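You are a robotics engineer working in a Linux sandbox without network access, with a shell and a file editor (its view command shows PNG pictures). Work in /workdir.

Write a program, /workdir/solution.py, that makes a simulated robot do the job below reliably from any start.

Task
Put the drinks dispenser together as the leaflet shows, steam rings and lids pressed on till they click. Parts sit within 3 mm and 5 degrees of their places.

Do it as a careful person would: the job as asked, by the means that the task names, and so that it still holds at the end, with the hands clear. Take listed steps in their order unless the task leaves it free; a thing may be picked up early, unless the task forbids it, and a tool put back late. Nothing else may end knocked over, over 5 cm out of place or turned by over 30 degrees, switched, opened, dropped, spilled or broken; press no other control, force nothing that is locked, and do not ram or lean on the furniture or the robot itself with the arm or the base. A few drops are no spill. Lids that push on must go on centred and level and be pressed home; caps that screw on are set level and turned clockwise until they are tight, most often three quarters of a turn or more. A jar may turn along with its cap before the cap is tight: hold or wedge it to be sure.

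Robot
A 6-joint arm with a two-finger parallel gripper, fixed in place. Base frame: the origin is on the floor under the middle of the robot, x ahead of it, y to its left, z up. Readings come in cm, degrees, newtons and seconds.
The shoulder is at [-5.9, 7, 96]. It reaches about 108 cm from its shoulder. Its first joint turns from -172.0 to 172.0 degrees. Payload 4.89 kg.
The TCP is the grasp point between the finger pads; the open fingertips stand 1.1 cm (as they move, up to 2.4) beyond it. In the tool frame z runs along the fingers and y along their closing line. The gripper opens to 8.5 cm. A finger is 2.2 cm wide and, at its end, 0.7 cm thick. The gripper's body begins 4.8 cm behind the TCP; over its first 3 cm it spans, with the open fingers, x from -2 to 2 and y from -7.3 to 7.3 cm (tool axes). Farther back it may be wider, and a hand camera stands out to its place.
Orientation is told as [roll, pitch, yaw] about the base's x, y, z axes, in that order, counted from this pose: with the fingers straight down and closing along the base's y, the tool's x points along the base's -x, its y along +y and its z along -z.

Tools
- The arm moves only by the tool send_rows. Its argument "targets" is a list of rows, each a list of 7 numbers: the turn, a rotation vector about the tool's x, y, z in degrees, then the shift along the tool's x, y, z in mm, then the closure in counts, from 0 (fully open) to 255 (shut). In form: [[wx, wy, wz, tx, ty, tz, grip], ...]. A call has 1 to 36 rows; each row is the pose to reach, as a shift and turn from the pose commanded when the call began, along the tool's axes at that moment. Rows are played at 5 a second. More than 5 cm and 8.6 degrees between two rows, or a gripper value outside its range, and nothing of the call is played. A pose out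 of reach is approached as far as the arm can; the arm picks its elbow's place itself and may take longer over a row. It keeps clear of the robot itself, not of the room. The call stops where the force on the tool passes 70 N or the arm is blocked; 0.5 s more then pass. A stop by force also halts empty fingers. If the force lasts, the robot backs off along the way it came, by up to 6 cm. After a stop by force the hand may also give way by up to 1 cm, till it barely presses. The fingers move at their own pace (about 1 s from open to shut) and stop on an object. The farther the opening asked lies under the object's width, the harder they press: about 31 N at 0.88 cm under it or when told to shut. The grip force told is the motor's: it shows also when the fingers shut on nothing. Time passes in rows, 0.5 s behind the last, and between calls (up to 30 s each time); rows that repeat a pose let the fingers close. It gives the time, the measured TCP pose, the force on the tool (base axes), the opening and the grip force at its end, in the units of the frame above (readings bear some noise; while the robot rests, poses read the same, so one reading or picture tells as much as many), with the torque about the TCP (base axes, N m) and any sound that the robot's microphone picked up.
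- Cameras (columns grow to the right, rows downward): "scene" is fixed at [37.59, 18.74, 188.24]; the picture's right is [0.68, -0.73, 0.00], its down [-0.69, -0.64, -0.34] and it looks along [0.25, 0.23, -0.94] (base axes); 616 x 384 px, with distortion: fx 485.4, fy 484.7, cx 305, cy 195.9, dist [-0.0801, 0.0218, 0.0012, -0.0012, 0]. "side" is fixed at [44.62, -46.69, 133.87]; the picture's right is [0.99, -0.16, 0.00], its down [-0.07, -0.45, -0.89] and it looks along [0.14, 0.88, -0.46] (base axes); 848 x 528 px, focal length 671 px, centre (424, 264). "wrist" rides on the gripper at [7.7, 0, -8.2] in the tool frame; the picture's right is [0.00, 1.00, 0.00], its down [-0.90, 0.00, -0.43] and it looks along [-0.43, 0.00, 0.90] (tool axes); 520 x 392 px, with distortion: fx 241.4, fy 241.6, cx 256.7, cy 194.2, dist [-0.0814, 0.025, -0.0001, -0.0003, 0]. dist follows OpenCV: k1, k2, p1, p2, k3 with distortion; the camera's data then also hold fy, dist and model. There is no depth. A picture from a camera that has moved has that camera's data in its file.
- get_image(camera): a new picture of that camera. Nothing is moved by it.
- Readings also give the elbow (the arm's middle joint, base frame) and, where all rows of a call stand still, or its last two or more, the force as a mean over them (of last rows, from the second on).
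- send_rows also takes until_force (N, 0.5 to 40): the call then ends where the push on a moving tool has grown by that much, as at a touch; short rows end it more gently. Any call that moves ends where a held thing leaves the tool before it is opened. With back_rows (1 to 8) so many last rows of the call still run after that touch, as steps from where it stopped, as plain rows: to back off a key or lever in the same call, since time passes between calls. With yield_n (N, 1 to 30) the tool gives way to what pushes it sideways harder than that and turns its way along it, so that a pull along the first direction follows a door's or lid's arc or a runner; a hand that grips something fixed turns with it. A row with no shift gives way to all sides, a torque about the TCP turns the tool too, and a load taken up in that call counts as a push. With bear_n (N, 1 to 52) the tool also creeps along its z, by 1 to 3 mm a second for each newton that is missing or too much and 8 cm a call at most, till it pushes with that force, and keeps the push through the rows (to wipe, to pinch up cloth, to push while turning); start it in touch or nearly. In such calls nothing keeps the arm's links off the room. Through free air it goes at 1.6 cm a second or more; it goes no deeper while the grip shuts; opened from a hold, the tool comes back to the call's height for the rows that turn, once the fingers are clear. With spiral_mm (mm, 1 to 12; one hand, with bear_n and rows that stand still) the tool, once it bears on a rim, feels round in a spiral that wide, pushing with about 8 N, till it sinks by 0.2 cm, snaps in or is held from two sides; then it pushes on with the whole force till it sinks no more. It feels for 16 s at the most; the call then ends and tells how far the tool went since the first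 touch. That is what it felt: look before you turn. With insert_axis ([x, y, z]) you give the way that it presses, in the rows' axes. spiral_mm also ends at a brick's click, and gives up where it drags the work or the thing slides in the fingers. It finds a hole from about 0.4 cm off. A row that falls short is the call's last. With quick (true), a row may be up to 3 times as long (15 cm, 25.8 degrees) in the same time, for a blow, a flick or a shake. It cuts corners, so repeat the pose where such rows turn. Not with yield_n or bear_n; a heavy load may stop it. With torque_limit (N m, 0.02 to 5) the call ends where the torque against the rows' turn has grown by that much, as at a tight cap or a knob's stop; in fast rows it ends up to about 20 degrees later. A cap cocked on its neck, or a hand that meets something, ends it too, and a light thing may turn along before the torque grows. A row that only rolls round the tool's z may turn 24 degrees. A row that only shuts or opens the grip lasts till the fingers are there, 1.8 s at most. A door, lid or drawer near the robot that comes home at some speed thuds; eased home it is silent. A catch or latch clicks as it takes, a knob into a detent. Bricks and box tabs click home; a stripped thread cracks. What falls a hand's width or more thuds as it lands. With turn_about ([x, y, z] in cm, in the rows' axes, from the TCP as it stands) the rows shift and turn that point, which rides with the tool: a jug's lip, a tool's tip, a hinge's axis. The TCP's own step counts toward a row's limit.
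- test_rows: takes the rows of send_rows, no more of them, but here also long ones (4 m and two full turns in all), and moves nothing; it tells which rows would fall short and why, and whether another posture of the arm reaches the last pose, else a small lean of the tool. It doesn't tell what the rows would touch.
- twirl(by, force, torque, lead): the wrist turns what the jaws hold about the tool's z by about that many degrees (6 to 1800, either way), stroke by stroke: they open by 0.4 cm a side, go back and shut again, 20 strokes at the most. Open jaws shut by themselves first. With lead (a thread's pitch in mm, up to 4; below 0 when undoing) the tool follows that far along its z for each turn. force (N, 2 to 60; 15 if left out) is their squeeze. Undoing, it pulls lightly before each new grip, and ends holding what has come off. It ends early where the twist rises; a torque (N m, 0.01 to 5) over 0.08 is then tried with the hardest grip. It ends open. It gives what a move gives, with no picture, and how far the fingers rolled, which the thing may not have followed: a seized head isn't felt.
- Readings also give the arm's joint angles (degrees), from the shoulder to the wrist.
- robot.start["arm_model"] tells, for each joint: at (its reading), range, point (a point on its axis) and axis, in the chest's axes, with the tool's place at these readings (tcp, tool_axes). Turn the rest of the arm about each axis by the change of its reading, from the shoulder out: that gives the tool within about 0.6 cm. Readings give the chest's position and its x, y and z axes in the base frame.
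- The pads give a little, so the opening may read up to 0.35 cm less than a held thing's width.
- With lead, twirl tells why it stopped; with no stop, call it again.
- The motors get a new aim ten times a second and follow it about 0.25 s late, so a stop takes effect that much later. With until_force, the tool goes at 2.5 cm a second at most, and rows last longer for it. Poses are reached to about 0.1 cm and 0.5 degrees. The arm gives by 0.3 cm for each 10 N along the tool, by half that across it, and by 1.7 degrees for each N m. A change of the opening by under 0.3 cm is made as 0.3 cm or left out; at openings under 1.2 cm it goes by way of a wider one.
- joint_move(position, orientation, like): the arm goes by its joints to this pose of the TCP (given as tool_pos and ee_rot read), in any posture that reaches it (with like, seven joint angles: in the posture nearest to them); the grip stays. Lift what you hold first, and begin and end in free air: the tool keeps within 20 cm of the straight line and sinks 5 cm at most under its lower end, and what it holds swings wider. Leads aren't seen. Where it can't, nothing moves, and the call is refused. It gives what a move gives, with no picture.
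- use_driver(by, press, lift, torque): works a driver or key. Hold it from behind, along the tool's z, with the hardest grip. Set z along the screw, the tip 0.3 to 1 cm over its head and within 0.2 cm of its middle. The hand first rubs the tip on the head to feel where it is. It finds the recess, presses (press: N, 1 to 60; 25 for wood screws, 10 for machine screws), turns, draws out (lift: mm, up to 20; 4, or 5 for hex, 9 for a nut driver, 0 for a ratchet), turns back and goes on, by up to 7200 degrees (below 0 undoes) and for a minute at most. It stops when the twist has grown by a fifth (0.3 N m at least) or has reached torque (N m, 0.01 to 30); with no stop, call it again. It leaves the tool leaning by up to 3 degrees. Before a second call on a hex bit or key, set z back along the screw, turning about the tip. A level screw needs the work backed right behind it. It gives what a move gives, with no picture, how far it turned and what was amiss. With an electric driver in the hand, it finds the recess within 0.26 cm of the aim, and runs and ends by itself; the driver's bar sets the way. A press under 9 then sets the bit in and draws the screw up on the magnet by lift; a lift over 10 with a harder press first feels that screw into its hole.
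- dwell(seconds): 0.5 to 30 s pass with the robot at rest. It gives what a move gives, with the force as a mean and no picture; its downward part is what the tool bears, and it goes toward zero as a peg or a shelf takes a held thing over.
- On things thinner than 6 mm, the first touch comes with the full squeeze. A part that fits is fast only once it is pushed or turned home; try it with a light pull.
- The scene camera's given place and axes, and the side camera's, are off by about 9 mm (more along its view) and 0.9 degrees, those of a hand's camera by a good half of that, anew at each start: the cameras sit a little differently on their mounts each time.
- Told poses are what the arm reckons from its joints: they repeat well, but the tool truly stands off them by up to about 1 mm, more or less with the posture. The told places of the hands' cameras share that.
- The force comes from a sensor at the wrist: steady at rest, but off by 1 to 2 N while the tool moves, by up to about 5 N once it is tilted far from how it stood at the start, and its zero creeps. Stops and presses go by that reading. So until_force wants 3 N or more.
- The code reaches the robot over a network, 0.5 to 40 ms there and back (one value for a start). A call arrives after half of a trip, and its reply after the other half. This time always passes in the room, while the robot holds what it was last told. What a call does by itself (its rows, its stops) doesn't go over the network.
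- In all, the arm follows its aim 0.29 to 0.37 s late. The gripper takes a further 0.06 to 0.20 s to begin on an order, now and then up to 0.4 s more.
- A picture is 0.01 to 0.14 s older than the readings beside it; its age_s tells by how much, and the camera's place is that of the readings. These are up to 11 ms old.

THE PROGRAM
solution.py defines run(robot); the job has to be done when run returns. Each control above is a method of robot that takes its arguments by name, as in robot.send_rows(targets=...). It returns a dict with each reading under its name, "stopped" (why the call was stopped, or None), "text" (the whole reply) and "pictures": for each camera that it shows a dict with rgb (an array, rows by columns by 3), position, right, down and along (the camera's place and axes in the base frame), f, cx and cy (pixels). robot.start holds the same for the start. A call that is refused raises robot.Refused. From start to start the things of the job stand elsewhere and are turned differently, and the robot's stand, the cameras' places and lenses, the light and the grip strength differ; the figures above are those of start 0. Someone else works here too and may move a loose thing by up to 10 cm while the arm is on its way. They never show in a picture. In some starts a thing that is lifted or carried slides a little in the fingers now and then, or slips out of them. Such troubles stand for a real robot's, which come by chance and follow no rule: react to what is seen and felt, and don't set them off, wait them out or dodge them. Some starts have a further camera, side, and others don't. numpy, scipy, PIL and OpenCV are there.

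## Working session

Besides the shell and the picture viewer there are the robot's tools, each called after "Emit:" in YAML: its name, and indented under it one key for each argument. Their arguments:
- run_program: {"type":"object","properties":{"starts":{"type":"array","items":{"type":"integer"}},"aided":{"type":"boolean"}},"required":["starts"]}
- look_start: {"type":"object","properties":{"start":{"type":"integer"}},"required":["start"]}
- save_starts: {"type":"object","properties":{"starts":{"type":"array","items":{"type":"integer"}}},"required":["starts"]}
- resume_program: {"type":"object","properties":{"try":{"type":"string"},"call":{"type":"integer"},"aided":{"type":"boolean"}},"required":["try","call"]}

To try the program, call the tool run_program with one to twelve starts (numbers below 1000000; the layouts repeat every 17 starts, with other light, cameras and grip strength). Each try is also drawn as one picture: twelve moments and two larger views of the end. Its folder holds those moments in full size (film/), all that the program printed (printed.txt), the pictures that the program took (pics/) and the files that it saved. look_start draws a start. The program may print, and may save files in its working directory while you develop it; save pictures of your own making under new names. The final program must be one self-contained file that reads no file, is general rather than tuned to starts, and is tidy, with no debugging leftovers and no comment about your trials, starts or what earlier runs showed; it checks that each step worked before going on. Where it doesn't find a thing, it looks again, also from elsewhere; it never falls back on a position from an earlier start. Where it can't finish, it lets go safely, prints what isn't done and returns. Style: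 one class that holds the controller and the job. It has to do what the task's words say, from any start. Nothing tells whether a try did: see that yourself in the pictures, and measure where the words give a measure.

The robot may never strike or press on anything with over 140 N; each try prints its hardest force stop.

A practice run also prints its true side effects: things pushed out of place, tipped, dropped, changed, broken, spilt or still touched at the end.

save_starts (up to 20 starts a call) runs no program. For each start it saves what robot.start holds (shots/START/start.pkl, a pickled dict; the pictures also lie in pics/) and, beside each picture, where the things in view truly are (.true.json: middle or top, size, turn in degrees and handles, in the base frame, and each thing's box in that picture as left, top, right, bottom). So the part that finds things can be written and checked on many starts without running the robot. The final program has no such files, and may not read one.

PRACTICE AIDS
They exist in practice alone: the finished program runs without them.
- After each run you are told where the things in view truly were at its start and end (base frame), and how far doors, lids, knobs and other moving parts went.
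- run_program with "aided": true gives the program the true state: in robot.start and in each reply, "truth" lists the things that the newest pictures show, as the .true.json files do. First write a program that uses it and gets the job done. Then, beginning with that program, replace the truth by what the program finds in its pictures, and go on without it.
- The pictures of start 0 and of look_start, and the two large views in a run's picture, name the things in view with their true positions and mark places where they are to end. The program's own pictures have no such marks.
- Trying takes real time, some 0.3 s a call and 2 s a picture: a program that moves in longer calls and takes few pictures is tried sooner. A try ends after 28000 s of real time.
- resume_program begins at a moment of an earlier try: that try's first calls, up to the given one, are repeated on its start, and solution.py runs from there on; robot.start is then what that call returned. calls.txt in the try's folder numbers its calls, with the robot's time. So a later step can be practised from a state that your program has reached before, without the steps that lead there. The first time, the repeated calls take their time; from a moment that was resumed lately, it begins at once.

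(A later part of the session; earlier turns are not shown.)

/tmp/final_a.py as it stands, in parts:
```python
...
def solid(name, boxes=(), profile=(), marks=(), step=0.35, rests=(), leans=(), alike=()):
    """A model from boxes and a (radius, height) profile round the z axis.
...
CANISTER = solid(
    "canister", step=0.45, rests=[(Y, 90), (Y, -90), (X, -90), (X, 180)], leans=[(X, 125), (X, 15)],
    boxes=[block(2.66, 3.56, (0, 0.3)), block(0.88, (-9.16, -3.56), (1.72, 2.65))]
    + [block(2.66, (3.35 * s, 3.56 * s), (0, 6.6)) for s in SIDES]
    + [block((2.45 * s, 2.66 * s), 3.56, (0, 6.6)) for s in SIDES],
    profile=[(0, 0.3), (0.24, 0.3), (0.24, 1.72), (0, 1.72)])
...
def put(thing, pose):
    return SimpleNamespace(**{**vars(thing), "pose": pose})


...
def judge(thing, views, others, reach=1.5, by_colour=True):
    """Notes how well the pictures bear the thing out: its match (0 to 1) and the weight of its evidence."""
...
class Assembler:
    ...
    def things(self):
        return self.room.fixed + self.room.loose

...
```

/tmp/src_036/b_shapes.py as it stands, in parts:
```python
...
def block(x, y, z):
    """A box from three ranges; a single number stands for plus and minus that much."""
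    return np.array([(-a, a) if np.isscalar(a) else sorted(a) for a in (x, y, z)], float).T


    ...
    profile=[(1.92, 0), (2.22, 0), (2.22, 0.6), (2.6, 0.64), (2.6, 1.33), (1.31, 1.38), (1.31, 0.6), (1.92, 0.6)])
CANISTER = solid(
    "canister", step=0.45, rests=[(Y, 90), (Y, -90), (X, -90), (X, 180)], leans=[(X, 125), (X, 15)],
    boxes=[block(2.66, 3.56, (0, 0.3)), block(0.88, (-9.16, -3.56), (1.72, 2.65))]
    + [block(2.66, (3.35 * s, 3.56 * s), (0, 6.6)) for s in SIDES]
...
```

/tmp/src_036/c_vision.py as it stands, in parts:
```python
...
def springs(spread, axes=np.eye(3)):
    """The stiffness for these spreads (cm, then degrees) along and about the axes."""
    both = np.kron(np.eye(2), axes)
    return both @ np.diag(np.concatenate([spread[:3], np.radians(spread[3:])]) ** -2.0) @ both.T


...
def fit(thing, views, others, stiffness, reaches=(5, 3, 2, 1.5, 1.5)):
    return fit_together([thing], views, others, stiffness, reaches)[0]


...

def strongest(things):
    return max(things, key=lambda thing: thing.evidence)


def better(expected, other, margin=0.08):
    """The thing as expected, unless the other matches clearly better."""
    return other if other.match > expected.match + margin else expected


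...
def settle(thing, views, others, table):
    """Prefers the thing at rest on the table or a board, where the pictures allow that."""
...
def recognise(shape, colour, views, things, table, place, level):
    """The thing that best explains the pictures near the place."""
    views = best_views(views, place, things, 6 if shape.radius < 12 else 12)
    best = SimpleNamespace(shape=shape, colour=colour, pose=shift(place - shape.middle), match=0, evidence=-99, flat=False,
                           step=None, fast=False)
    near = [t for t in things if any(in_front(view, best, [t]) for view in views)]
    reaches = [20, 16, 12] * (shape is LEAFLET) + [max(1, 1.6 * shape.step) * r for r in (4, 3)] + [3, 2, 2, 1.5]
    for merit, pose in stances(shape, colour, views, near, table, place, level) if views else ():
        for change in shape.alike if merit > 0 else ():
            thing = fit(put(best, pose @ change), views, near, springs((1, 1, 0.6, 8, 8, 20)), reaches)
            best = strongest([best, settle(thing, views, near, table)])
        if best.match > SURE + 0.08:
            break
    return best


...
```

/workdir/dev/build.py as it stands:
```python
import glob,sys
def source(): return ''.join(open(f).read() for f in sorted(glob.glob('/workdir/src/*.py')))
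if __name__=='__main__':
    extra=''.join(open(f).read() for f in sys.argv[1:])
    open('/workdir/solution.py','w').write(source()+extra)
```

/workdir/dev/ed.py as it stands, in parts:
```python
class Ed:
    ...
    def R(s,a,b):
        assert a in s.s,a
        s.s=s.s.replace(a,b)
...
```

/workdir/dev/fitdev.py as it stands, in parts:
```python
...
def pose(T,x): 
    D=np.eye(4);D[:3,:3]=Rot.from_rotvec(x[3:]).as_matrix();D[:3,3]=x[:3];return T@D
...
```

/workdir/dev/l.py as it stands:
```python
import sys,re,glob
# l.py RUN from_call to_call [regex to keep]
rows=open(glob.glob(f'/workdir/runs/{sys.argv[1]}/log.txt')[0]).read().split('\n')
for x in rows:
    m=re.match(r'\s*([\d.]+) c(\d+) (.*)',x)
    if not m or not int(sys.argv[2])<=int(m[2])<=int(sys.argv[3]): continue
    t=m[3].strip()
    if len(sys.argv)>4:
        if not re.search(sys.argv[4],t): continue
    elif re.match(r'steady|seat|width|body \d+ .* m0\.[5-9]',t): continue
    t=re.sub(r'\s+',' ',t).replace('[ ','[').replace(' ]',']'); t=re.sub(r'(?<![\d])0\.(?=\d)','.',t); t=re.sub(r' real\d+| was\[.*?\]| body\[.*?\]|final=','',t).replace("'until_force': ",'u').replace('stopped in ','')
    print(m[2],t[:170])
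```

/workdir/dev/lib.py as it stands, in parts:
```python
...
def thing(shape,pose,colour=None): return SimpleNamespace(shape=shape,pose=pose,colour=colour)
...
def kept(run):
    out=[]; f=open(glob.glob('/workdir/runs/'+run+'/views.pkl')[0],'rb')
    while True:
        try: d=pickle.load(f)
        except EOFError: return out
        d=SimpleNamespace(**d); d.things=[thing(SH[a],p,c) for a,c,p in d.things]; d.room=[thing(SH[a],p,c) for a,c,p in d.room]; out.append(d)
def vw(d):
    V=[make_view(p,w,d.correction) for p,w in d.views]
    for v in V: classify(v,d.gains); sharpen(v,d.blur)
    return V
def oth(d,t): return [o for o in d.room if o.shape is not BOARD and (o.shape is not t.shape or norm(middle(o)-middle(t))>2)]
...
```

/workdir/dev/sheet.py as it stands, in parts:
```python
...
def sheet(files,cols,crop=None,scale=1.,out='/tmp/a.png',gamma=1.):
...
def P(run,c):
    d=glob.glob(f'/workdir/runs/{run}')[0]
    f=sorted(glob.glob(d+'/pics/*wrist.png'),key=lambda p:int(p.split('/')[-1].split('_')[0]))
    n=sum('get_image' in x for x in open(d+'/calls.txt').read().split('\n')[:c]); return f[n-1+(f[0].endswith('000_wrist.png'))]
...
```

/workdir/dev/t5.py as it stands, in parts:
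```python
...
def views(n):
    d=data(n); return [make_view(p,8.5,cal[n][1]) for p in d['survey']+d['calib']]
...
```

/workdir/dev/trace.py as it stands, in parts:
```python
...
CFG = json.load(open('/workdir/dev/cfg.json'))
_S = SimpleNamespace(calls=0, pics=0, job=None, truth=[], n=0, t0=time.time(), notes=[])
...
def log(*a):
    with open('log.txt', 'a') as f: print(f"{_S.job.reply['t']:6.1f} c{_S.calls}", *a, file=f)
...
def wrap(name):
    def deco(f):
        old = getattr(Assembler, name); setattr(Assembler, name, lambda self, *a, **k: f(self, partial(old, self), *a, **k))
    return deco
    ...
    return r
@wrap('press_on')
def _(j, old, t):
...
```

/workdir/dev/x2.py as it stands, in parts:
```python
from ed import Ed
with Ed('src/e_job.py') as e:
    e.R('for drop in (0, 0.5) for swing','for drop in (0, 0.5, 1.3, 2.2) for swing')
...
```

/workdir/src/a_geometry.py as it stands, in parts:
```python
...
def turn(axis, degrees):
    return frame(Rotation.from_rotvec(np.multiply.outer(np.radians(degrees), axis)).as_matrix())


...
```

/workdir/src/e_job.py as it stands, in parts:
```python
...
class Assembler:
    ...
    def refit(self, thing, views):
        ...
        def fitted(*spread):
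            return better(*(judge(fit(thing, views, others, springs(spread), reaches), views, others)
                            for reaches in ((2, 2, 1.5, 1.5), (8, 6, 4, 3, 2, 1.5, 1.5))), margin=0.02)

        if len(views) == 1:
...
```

View /tmp/a.png

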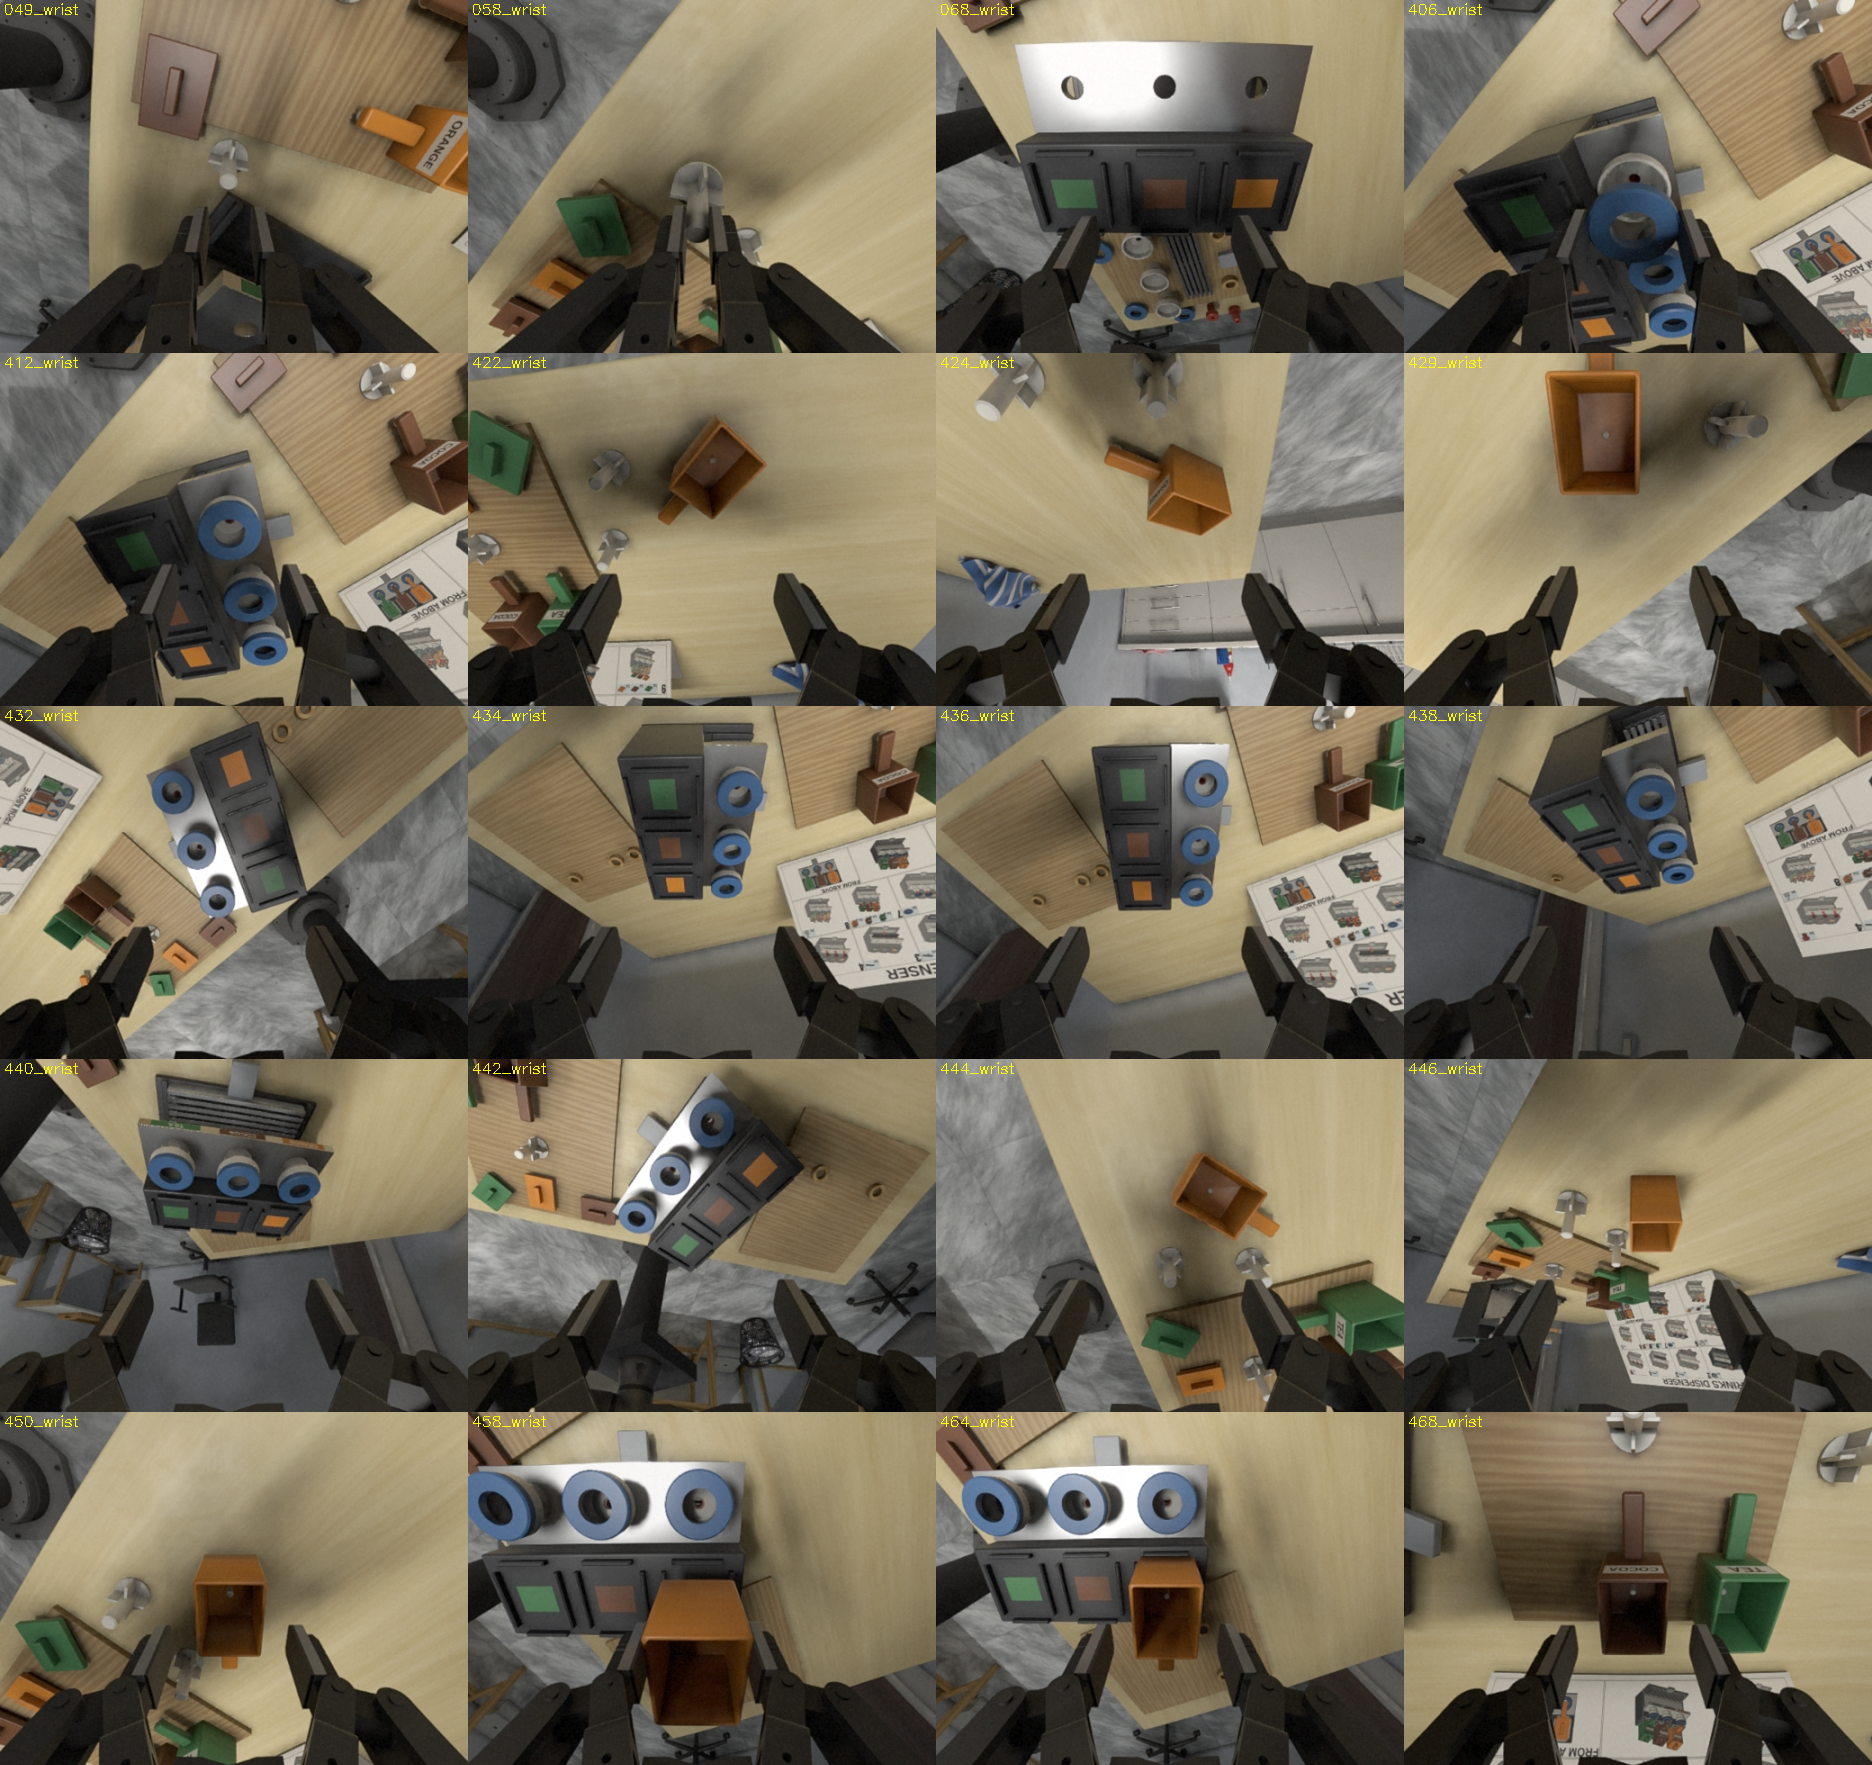

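```bash
cd /workdir/dev && cat > w28.py <<'E'
from lib import *
import os
SPOUT=solid('spout',step=.3,boxes=[CANISTER.boxes[1]])
rows=[]
for d in sorted(glob.glob('/workdir/runs/03[4567]_*')):
    run=os.path.basename(d)
    if not os.path.exists(d+'/views.pkl'): continue
    for k in kept(run):
        t=k.things[0]
        if t.shape is not CANISTER or k.tag!='refit': continue
        V=vw(k); o=oth(k,t)
        a=judge(put(t,t.pose),V,o); b=judge(put(t,t.pose@turn(Z,180)),V,o)
        sa,sb=(judge(thing(SPOUT,x.pose,t.colour),V,o+[x]) for x in (a,b))
        rows.append((run,k.n,t.colour,t.pose[2,3]>85,a.match,b.match,a.evidence-b.evidence,sa.evidence,sb.evidence))
pickle.dump(rows,open('/tmp/r28.pkl','wb'))
for seat in (False,True):
    r=[x for x in rows if x[3]==seat]
    print(seat,len(r),'whole',np.quantile([x[6] for x in r],[0,.01,.05,.25,.5,.9]),'spout',np.quantile([x[7]-x[8] for x in r],[0,.01,.05,.25,.5,.9]),'own',np.quantile([x[7] for x in r],[0,.01,.05,.25,.5,.9]))
    for x in sorted(r,key=lambda x:x[6])[:6]: print('  ',x[:3],np.array(x[4:]))
E
time python w28.py
```

```text
False 159 whole [-0.13  0.05  0.24  0.47  0.71  1.3 ] spout [0.47 0.77 1.01 1.69 2.39 3.83] own [0.05 0.12 0.33 1.04 1.56 2.57]
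   ('035_start222', 43, 'orange') [ 0.6   0.64 -0.13  0.44 -0.36]
   ('034_start208', 47, 'orange') [ 0.61  0.63  0.03  0.62 -0.41]
   ('034_start205', 41, 'orange') [ 0.56  0.58  0.07  0.47 -0.  ]
   ('036_start236', 15, 'orange') [ 0.58  0.59  0.09  0.49 -0.5 ]
   ('036_start232', 45, 'green') [ 0.5   0.51  0.17  0.75 -0.42]
   ('037_start242', 74, 'orange') [ 0.6   0.61  0.21  0.8  -0.  ]
True 138 whole [-0.09  0.02  0.15  0.4   0.61  1.24] spout [0.35 0.51 1.04 2.02 2.63 3.53] own [-0.54 -0.21  0.75  1.35  1.76  2.41]
   ('035_start223', 64, 'brown') [ 0.53  0.55 -0.09 -0.26 -0.73]
   ('035_start211', 50, 'brown') [ 0.49  0.52  0.01  0.57 -0.  ]
   ('034_start213', 82, 'green') [ 0.63  0.65  0.04  0.66 -0.88]
   ('036_start236', 68, 'green') [ 0.55  0.58  0.05  0.86 -0.  ]
   ('037_start240', 50, 'brown') [ 0.57  0.59  0.05  0.33 -0.82]
   ('035_start219', 52, 'green') [ 0.61  0.65  0.05  1.21 -0.  ]
real	0m15.977s
user	0m9.576s
sys	0m1.963s
```

```bash
cd /workdir/dev && cat > e1.py <<'E'
from ed import Ed
with Ed('src/b_shapes.py') as e:
    e.R('''CANISTER = solid(
''','''SPOUT = solid("spout", step=0.3, boxes=[block(0.88, (-9.16, -3.56), (1.72, 2.65))])
CANISTER = solid(
''')
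    e.R('''boxes=[block(2.66, 3.56, (0, 0.3)), block(0.88, (-9.16, -3.56), (1.72, 2.65))]''','''boxes=[block(2.66, 3.56, (0, 0.3)), *SPOUT.boxes]''')
with Ed('src/c_vision.py') as e:
    e.R('''def strongest(things):''','''def right_way_round(thing, views, others):
    """The thing, or a canister turned end for end if its spout shows better at the other end."""
    if thing.shape is not CANISTER:
        return thing
    turned = put(thing, thing.pose @ turn(Z, 180))
    here, there = (judge(SimpleNamespace(shape=SPOUT, colour=t.colour, pose=t.pose), views, others + [t])
                   for t in (thing, turned))
    return turned if there.evidence > here.evidence + 0.2 else thing


def strongest(things):''')
    e.R('''            best = strongest([best, settle(thing, views, near, table)])''','''            best = strongest([best, settle(right_way_round(thing, views, near), views, near, table)])''')
with Ed('src/e_job.py') as e:
    e.R('''            return better(*(judge(fit(thing, views, others, springs(spread), reaches), views, others)
                            for reaches in ((2, 2, 1.5, 1.5), (8, 6, 4, 3, 2, 1.5, 1.5))), margin=0.02)
''','''            fits = [fit(thing, views, others, springs(spread), reaches)
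                    for reaches in ((2, 2, 1.5, 1.5), (8, 6, 4, 3, 2, 1.5, 1.5))]
            return better(*(judge(right_way_round(t, views, others), views, others) for t in fits), margin=0.02)
''')
with Ed('dev/trace.py') as e:
    e.R('''@wrap('press_on')''','''_rwr = right_way_round
def right_way_round(t, views, others):
    if getattr(_S, 'blind', 0): return t
    r = _rwr(t, views, others)
    if r is not t and _S.calls > 50: log(' turned round', t.colour, len(views))
    return r
@wrap('fetch')
def _(j, old, t, way=None):
    if t.shape is CANISTER and way is not None and t.colour in CFG.get('reverse', []):
        CFG['reverse'].remove(t.colour); t.pose = t.pose @ turn(Z, 180); t.match = .4; log('REVERSE'); _S.notes.append('REV'); _S.blind = 1
    try: return old(t, way)
    finally: _S.blind = 0
@wrap('press_on')''')
E
python e1.py; cd ..; echo '{"stop":20,"errors":30,"keep":1,"verbose":0,"drop":0}' > dev/cfg.json; python dev/build.py dev/trace.py; python -m py_compile solution.py
```

```text
(no output)
```

Emit:
run_program:
  starts: [1009]
  aided: true

```text
start 1009: the program ran to its end; ended at 3079 s after 1764 calls; force stops 0; side effects: none; picture: runs/039_start1009/film.png
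truly, at the start (base frame, cm): drinks dispenser body middle [60.4, 48.6, 81.9], turned -152.0 degrees; drip pan middle [85.4, 33.8, 75.7], turned -45.0 degrees; drip grid middle [77.2, 27.0, 75.5], turned -45.0 degrees; red nozzle middle [74.1, 39.5, 76.6], turned -45.0 degrees; mixing funnel middle [66.0, 28.6, 76.7], turned -45.0 degrees; orange canister middle [48.1, 68.6, 78.3], turned -45.0 degrees; powder stirrer middle [21.9, 81.5, 76.8], turned 48.0 degrees; red nozzle middle [89.6, 16.3, 75.6], turned 38.0 degrees; mixing funnel middle [72.4, 22.2, 76.7], turned -45.0 degrees; cocoa canister middle [41.7, 75.0, 78.3], turned -45.0 degrees; powder stirrer middle [33.8, 67.0, 77.8], turned -45.0 degrees; red nozzle middle [95.5, 17.6, 75.6], turned -42.0 degrees; mixing funnel middle [78.8, 15.8, 76.7], turned -45.0 degrees; tea canister middle [35.4, 81.3, 78.3], turned -45.0 degrees; powder stirrer middle [42.6, 52.1, 76.8], turned 137.0 degrees; steam ring middle [61.1, 21.9, 75.7], turned 50.0 degrees
truly, at the end (base frame, cm): drinks dispenser body middle [53.3, 46.2, 81.9], turned -161.0 degrees; drip pan middle [61.2, 47.2, 90.5], turned -161.0 degrees; drip grid middle [77.2, 27.0, 75.5], turned -45.0 degrees; red nozzle middle [74.1, 39.5, 76.6], turned -45.0 degrees; mixing funnel middle [66.0, 28.6, 76.7], turned -45.0 degrees; orange canister middle [48.1, 68.6, 78.3], turned -45.0 degrees; powder stirrer middle [21.9, 81.5, 76.8], turned 48.0 degrees; red nozzle middle [89.6, 16.3, 75.6], turned 38.0 degrees; mixing funnel middle [72.4, 22.2, 76.7], turned -45.0 degrees; cocoa canister middle [41.7, 75.0, 78.3], turned -45.0 degrees; powder stirrer middle [33.8, 67.0, 77.8], turned -45.0 degrees; red nozzle middle [95.5, 17.6, 75.6], turned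 -42.0 degrees; mixing funnel middle [78.8, 15.8, 76.7], turned -45.0 degrees; tea canister middle [35.4, 81.3, 78.3], turned -45.0 degrees; powder stirrer middle [42.4, 53.2, 76.8], turned 144.0 degrees; steam ring middle [61.1, 21.9, 75.7], turned 50.0 degrees
Not done: grey drip pan, grey drip grid, red nozzle, red nozzle, red nozzle, white funnel, white funnel, white funnel, blue steam ring, blue steam ring, blue steam ring, orange canister, brown canister, green canister, white stirrer, white stirrer, white stirrer, orange lid, brown lid, green lid
t3079 real4823 cpu175 rss241 body:no hold on the part; 0:didn't go in; 0:didn't go in; 0:didn't go in; 0:didn't go in; 0:didn't go in; 0:didn't go in; 0:didn't go in; 0:didn't go in; 0:didn't go in; 0:didn't go in; 0:didn't go in; 0:didn't go in; 0:didn't go in; 0:didn't go in; 0:didn't go in; 0:didn't go in
```

```bash
cd /workdir; python dev/l.py 039_start1009 0 260 . | cut -c1-190 | head -90
```

```text
38 stock True [.08 -.31 -.05 -.45 .23 .1] body:.68 leaflet:.93t60 board:.00 board:.00 holder:.67 holder:.75 holder:.77 canister:.66 canister:.65 canister:.63 lid:.68 lid:.69
38 grasp stirrer white False cost.0 w1.4 lean0 phi0 st53
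41 refit stirrer v1 m.72 e6.6 g.72 flat [-.03 -.01 -0.] true[-.06 -.06 .03] #1
42 > {u5} row 9: touch [.2 -.2 .3]
42 feel short 3.40 [-.02 -.03 -3.4]
43 !! no hold on the part
48 body 2 [.1 -.31 -0. -3.6] m.44 e8.6
52 body 2 [.01 .01 -.02 -.08] m.44 e8.6
52 look_over 0 0
52 grasp body dark grey 0 cost.0 w6.36 lean0 phi0 st64
56 body 1 [-.02 .01 -0. .04] m.47 e6.5
59 width 6.33
69 body 2 [-.22 .05 -.01 .59] m.43 e8.3
69 body in reach False
69 body in reach True
69 body in reach True
69 == step 0 drip pan
73 refit pan v2 m.70 e11.3 g.70 flat [-.03 .03 -0.] true[-.01 -.05 .01]
73 located pan m.70 [85.41 33.85 75.69] tilt0 true[-.01 -.05 .01]
73 grasp pan grey True cost2.5 w3.5 lean10 phi10 st69
77 refit pan v1 m.52 e4.8 g.52 flat [.01 .04 -0.] true[-.02 -.09 .01] #2
80 width 3.6
84 body 1 [0. 0. 0. -0.] m.00 e-1.3
84 hold pan m.51 w3.6 [-.01 0. -.01] [-.01 -.01 0.] true[.03 -.01 -.01] #3
84 seat [0. 0. 0.]
87 > {u5} row 7: touch [.3 -1.6 1.6]
87 feel short .99 [-.09 .03 -.99]
89 > {u5} row 8: touch [0. -1.8 .3]
89 feel short .96 [.03 -.09 -.96]
91 > {u5} row 8: touch [-.1 -1.4 1.6]
91 feel short .95 [.04 .03 -.95]
93 > {u5} row 9: touch [.2 -1.6 .8]
93 feel short .96 [-.04 -.01 -.96]
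95 > {u5} row 9: touch [-.4 -1.1 2.]
95 feel short .97 [.05 -.03 -.97]
97 > {u5} row 10: touch [-.1 -2.1 1.1]
97 feel short .95 [-.01 .04 -.95]
99 > {u5} row 11: touch [-.3 -1.4 .7]
99 feel short .96 [-0. -.01 -.96]
100 lead_in False tool-way [-.29 -1. 1.32]
104 body 1 [0. -0. 0. -0.] m.00 e-1.2
104 hold pan m.53 w3.6 [-0. .01 .01] [-.07 -.02 -.03] true[-.05 .05 .04] #4
104 seat [0. 0. 0.]
107 > {u5} row 8: touch [.1 -1. .8]
107 feel short .97 [.02 -.01 -.97]
109 > {u5} row 7: touch [-.5 -1.1 1.5]
109 feel short .94 [.02 -.01 -.94]
111 > {u5} row 9: touch [-.2 -2.4 1.2]
111 feel short .97 [-.01 -.01 -.97]
113 > {u5} row 7: touch [.4 -1.7 1.4]
113 feel short .96 [-.01 -.04 -.96]
115 > {u5} row 9: touch [-.5 -1.8 1.2]
115 feel short .95 [.02 0. -.95]
117 > {u5} row 11: touch [.1 -1.7 1.5]
117 feel short .95 [-.05 .03 -.95]
119 > {u5} row 10: touch [.1 -1.4 1.]
119 feel short .96 [.04 -.03 -.96]
120 lead_in False tool-way [-.24 -1.02 1.34]
124 body 1 [0. 0. 0. 0.] m.00 e-1.2
124 hold pan m.51 w3.6 [-.03 0. .02] [0. -.01 -.03] true[-.08 .01 .05] #5
124 seat [0. 0. 0.]
126 > {u5} row 8: touch [-.3 -1.6 1.4]
126 feel short .94 [.01 -.03 -.94]
128 > {u5} row 7: touch [-.5 -1.5 2.3]
128 feel short .97 [-.04 .01 -.97]
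130 > {u5} row 9: touch [-.8 -1.5 1.]
130 feel short .98 [.03 0. -.98]
132 > {u5} row 7: touch [-.1 -1.2 1.6]
132 feel short .97 [-0. .04 -.97]
134 > {u5} row 9: touch [-.3 -1.8 1.2]
134 feel short .96 [-.01 -.02 -.96]
136 > {u5} row 10: touch [.2 -1.5 1.8]
136 feel short .97 [-.03 0. -.97]
138 > {u5} row 10: touch [-.3 -.7 1.1]
138 feel short .96 [.02 .03 -.96]
139 lead_in False tool-way [-.25 -.98 1.35]
141 !! the part didn't go in
145 body 2 [.01 -0. 0. .18] m.42 e7.8
148 > {u5} row 7: touch [0. -1.5 2.3]
148 feel short .19 [.06 -.04 -.17]
155 body 2 [-.01 -0. -0. .02] m.34 e3.0
165 body 7 [-.02 -0. -0. .05] m.35 e6.5
165 look_over 0 0
165 == step 0 drip pan
169 refit pan v2 m.72 e11.5 g.72 tilt0 [-.04 .1 -.03] true[.03 -.13 .04]
169 located pan m.72 [61.07 47.33 90.46] tilt0 true[.03 -.13 .04]
169 grasp pan grey True cost1.1 w3.5 lean10 phi10 st68
172 steady .07/.42 -> .11/.37
173 refit pan v1 m.66 e6.3 g.66 tilt1 [-.04 -.06 .01] true[.07 -.07 .03] #6
176 width 3.65
```

View /workdir/runs/039_start1009/film.png

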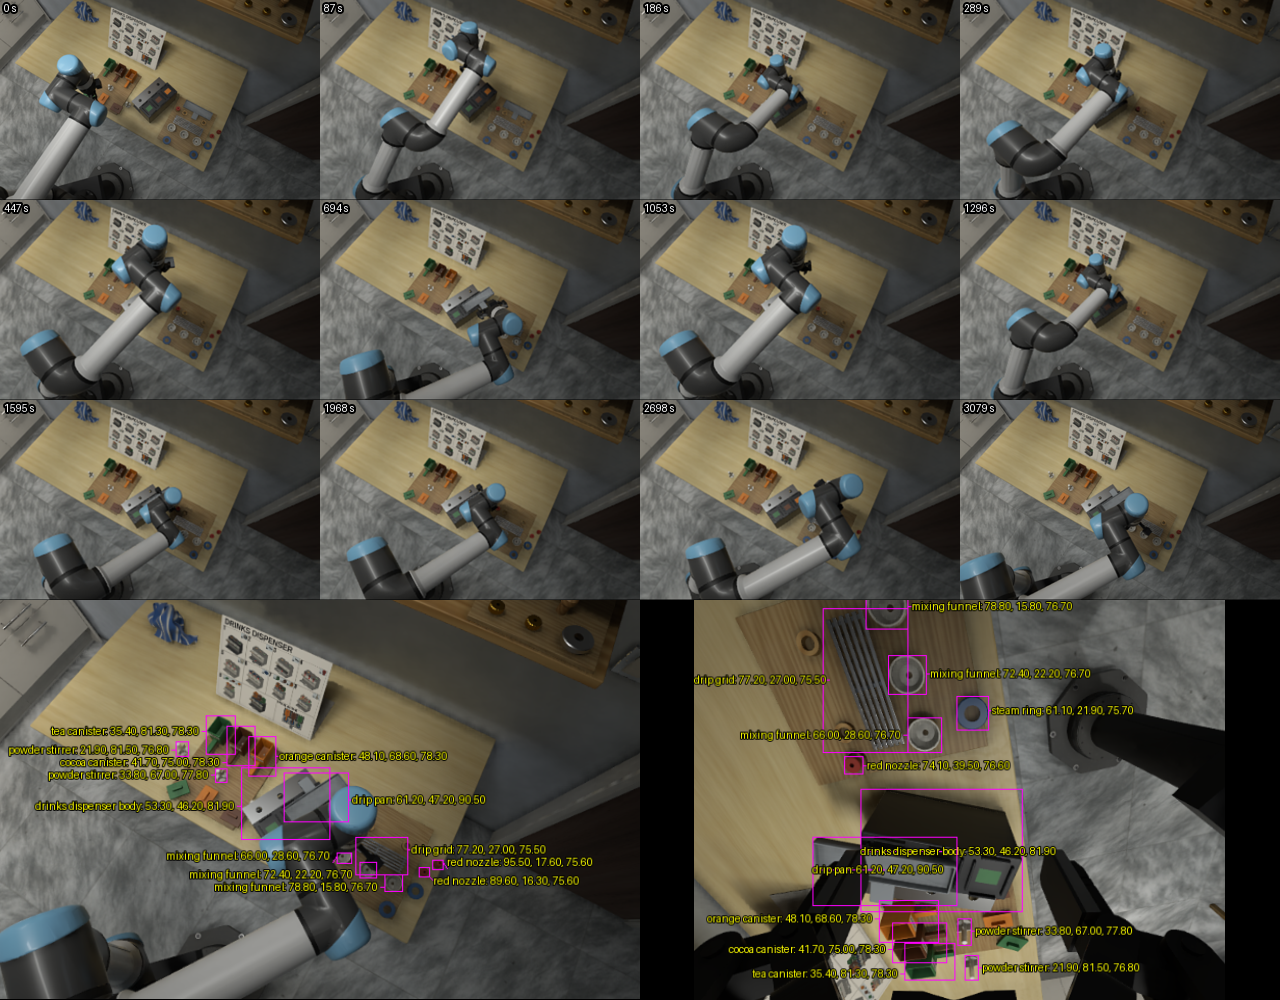

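```bash
cd /workdir/dev && python -c "
from sheet import *
r='039_start1009'
sheet([P(r,c) for c in (36,41,46,48,50,52,56,67,69)],3,gamma=.8)"; python l.py 039_start1009 0 1800 'body [2-9]' | cut -c1-60 | tr '\n' ';' | cut -c1-1500; python l.py 038_start1009 0 1 2>/dev/null; grep -h " body [2-9]" ../runs/03[4567]*/log.txt | sed 's/.* body \([0-9]*\) .* m\([0-9.]*\) e.*/\1 \2/' | python -c "
import sys,numpy as np
d=np.array([l.split() for l in sys.stdin],float)
for n in np.unique(d[:,0]): x=d[d[:,0]==n,1]; print(n,len(x),np.quantile(x,[0,.02,.1,.25,.5,.9]).round(2))"
```

```text
48 body 2 [.1 -.31 -0. -3.6] m.44 e8.6;52 body 2 [.01 .01 -.02 -.08] m.44 e8.6;69 body 2 [-.22 .05 -.01 .59] m.43 e8.3;145 body 2 [.01 -0. 0. .18] m.42 e7.8;155 body 2 [-.01 -0. -0. .02] m.34 e3.0;165 body 7 [-.02 -0. -0. .05] m.35 e6.5;242 body 2 [-.01 .01 0. -.02] m.05 e-8.5;252 body 7 [-.04 -.02 0. -.01] m.06 e-15.9;252 body 7 [-.04 -.02 0. -.01] m.06 e-15.9;263 body 2 [-0. .01 -0. -.03] m.35 e3.5;273 body 7 [-0. -.01 .01 .02] m.36 e7.0;351 body 2 [.06 .02 -.01 -.01] m.05 e-8.3;361 body 7 [-0. -0. -0. -.05] m.05 e-16.4;361 body 7 [-0. -0. -0. -.05] m.05 e-16.4;372 body 2 [.01 .01 -.01 -.03] m.37 e3.9;382 body 7 [0. .01 -0. -.01] m.37 e7.6;460 body 2 [-.03 -0. 0. .01] m.05 e-8.3;470 body 7 [-.02 -.04 0. .03] m.05 e-16.2;470 body 7 [-.02 -.04 0. .03] m.05 e-16.2;481 body 2 [.01 .01 -.01 -.02] m.35 e3.4;491 body 7 [-0. -0. -0. .03] m.36 e6.9;569 body 2 [-0. 0. 0. -.01] m.05 e-8.5;579 body 7 [.01 -.02 .01 -.03] m.06 e-15.8;579 body 7 [.01 -.02 .01 -.03] m.06 e-15.8;589 body 2 [-.01 .01 -0. -0.] m.35 e2.9;599 body 7 [-0. -.01 0. -.04] m.36 e6.7;675 body 2 [0. .01 0. .02] m.05 e-8.5;685 body 7 [.1 -.04 0. -.04] m.06 e-15.5;685 body 7 [.1 -.04 0. -.04] m.06 e-15.5;696 body 2 [.01 .03 -.01 .02] m.37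 e3.9;706 body 7 [-0. .01 0. .04] m.36 e7.2;782 body 2 [.03 -.01 -0. -.03] m.05 e-8.4;792 body 7 [-.1 -.02 .01 -.03] m.06 e-15.9;792 body 7 [-.1 -.02 .01 -.03] m.06 e-15.9;803 body 2 [.01 .01 -.01 -.03] m.35 e3.4;813 body 7 [.01 -0. 0. -0.] m.36 e7.1;891 body 2 [.01 .01 -0. -.03] m.05 e
2.0 151 [0.11 0.13 0.17 0.56 0.67 0.76]
4.0 174 [0.45 0.48 0.55 0.58 0.65 0.73]
7.0 42 [0.15 0.16 0.16 0.17 0.19 0.26]
```

View /tmp/a.png

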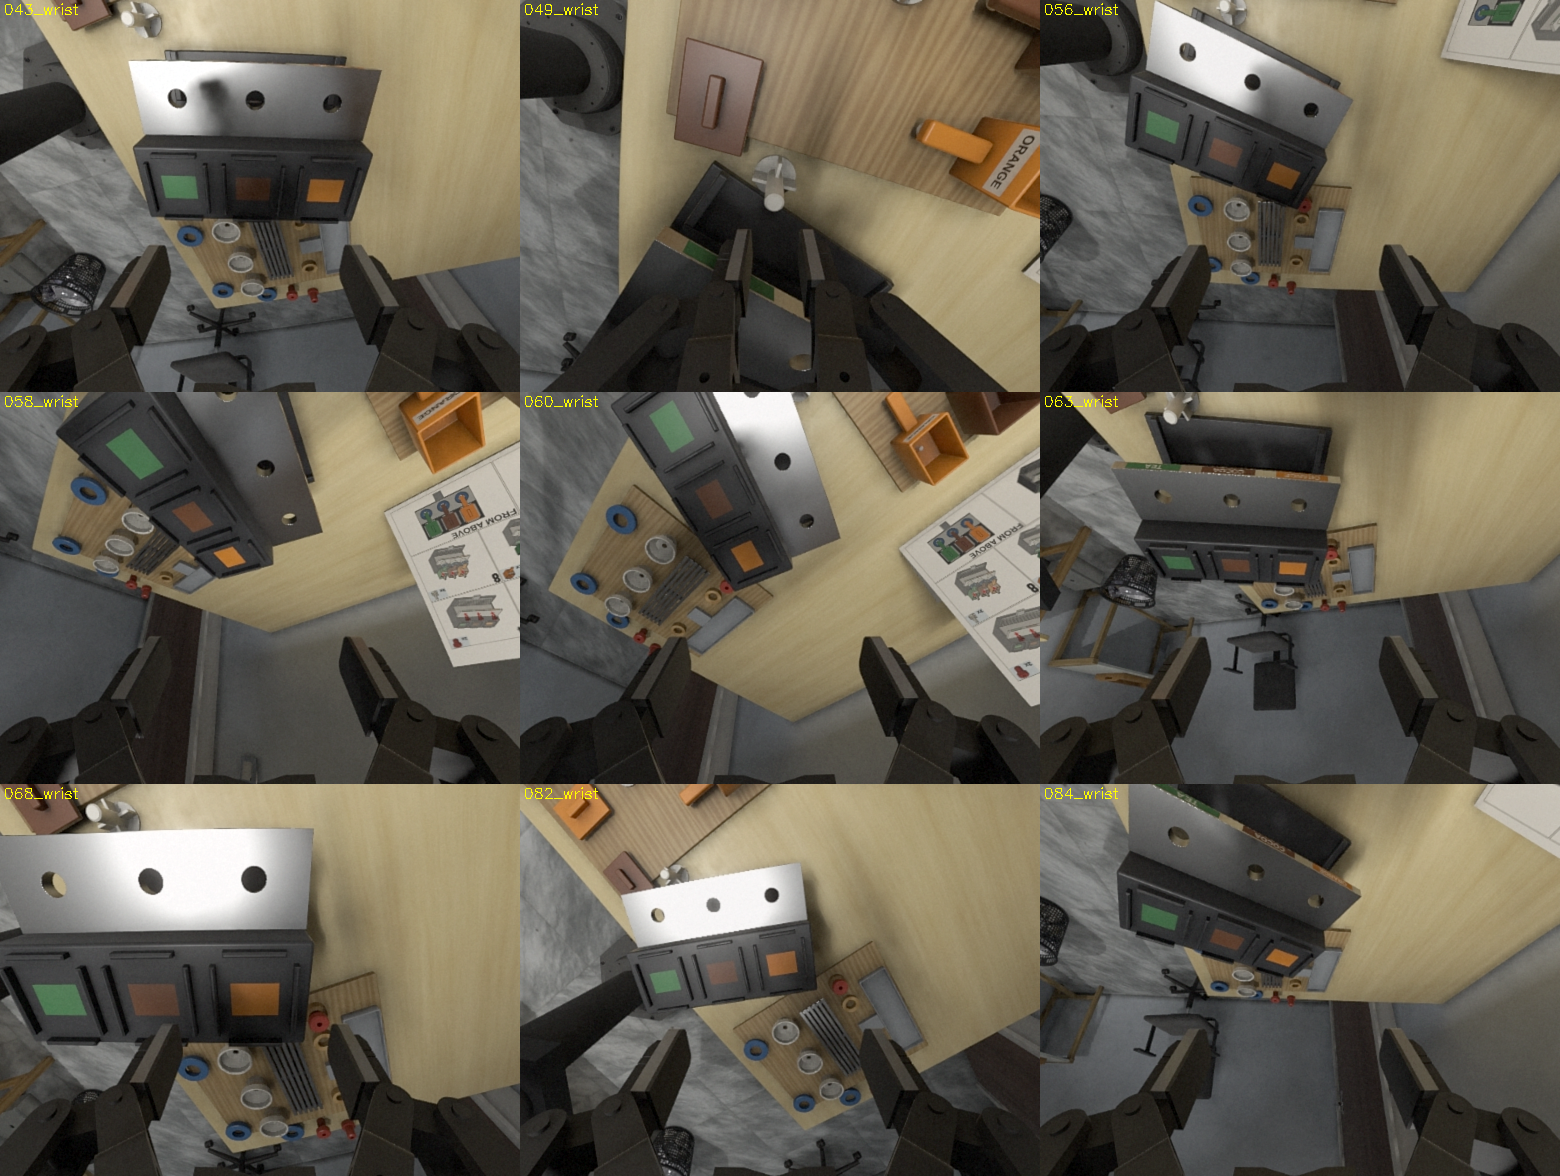

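```bash
cd /workdir/dev && grep -c " body 7" ../runs/03[4567]*/log.txt | grep -v ":0"; python l.py 039_start1009 235 275 . | head -12; python -c "
from sheet import *
r='039_start1009'
sheet([P(r,c) for c in (240,242,244,248,250,252)],3,gamma=.8,scale=.8)"
```

```text
../runs/035_start216/log.txt:42
235 > {u5} row 10: touch [-.7 -1.6 1.7]
235 feel short .94 [-.05 .02 -.94]
236 lead_in False tool-way [-.17 -.96 1.31]
238 !! the part didn't go in
242 body 2 [-.01 .01 0. -.02] m.05 e-8.5
252 body 7 [-.04 -.02 0. -.01] m.06 e-15.9
252 body 7 [-.04 -.02 0. -.01] m.06 e-15.9
255 feel short .21 [-.16 .06 .12]
256 > {u5} row 7: touch [.8 -1. .1]
256 feel short .20 [-.12 .05 -.15]
263 body 2 [-0. .01 -0. -.03] m.35 e3.5
273 body 7 [-0. -.01 .01 .02] m.36 e7.0
```

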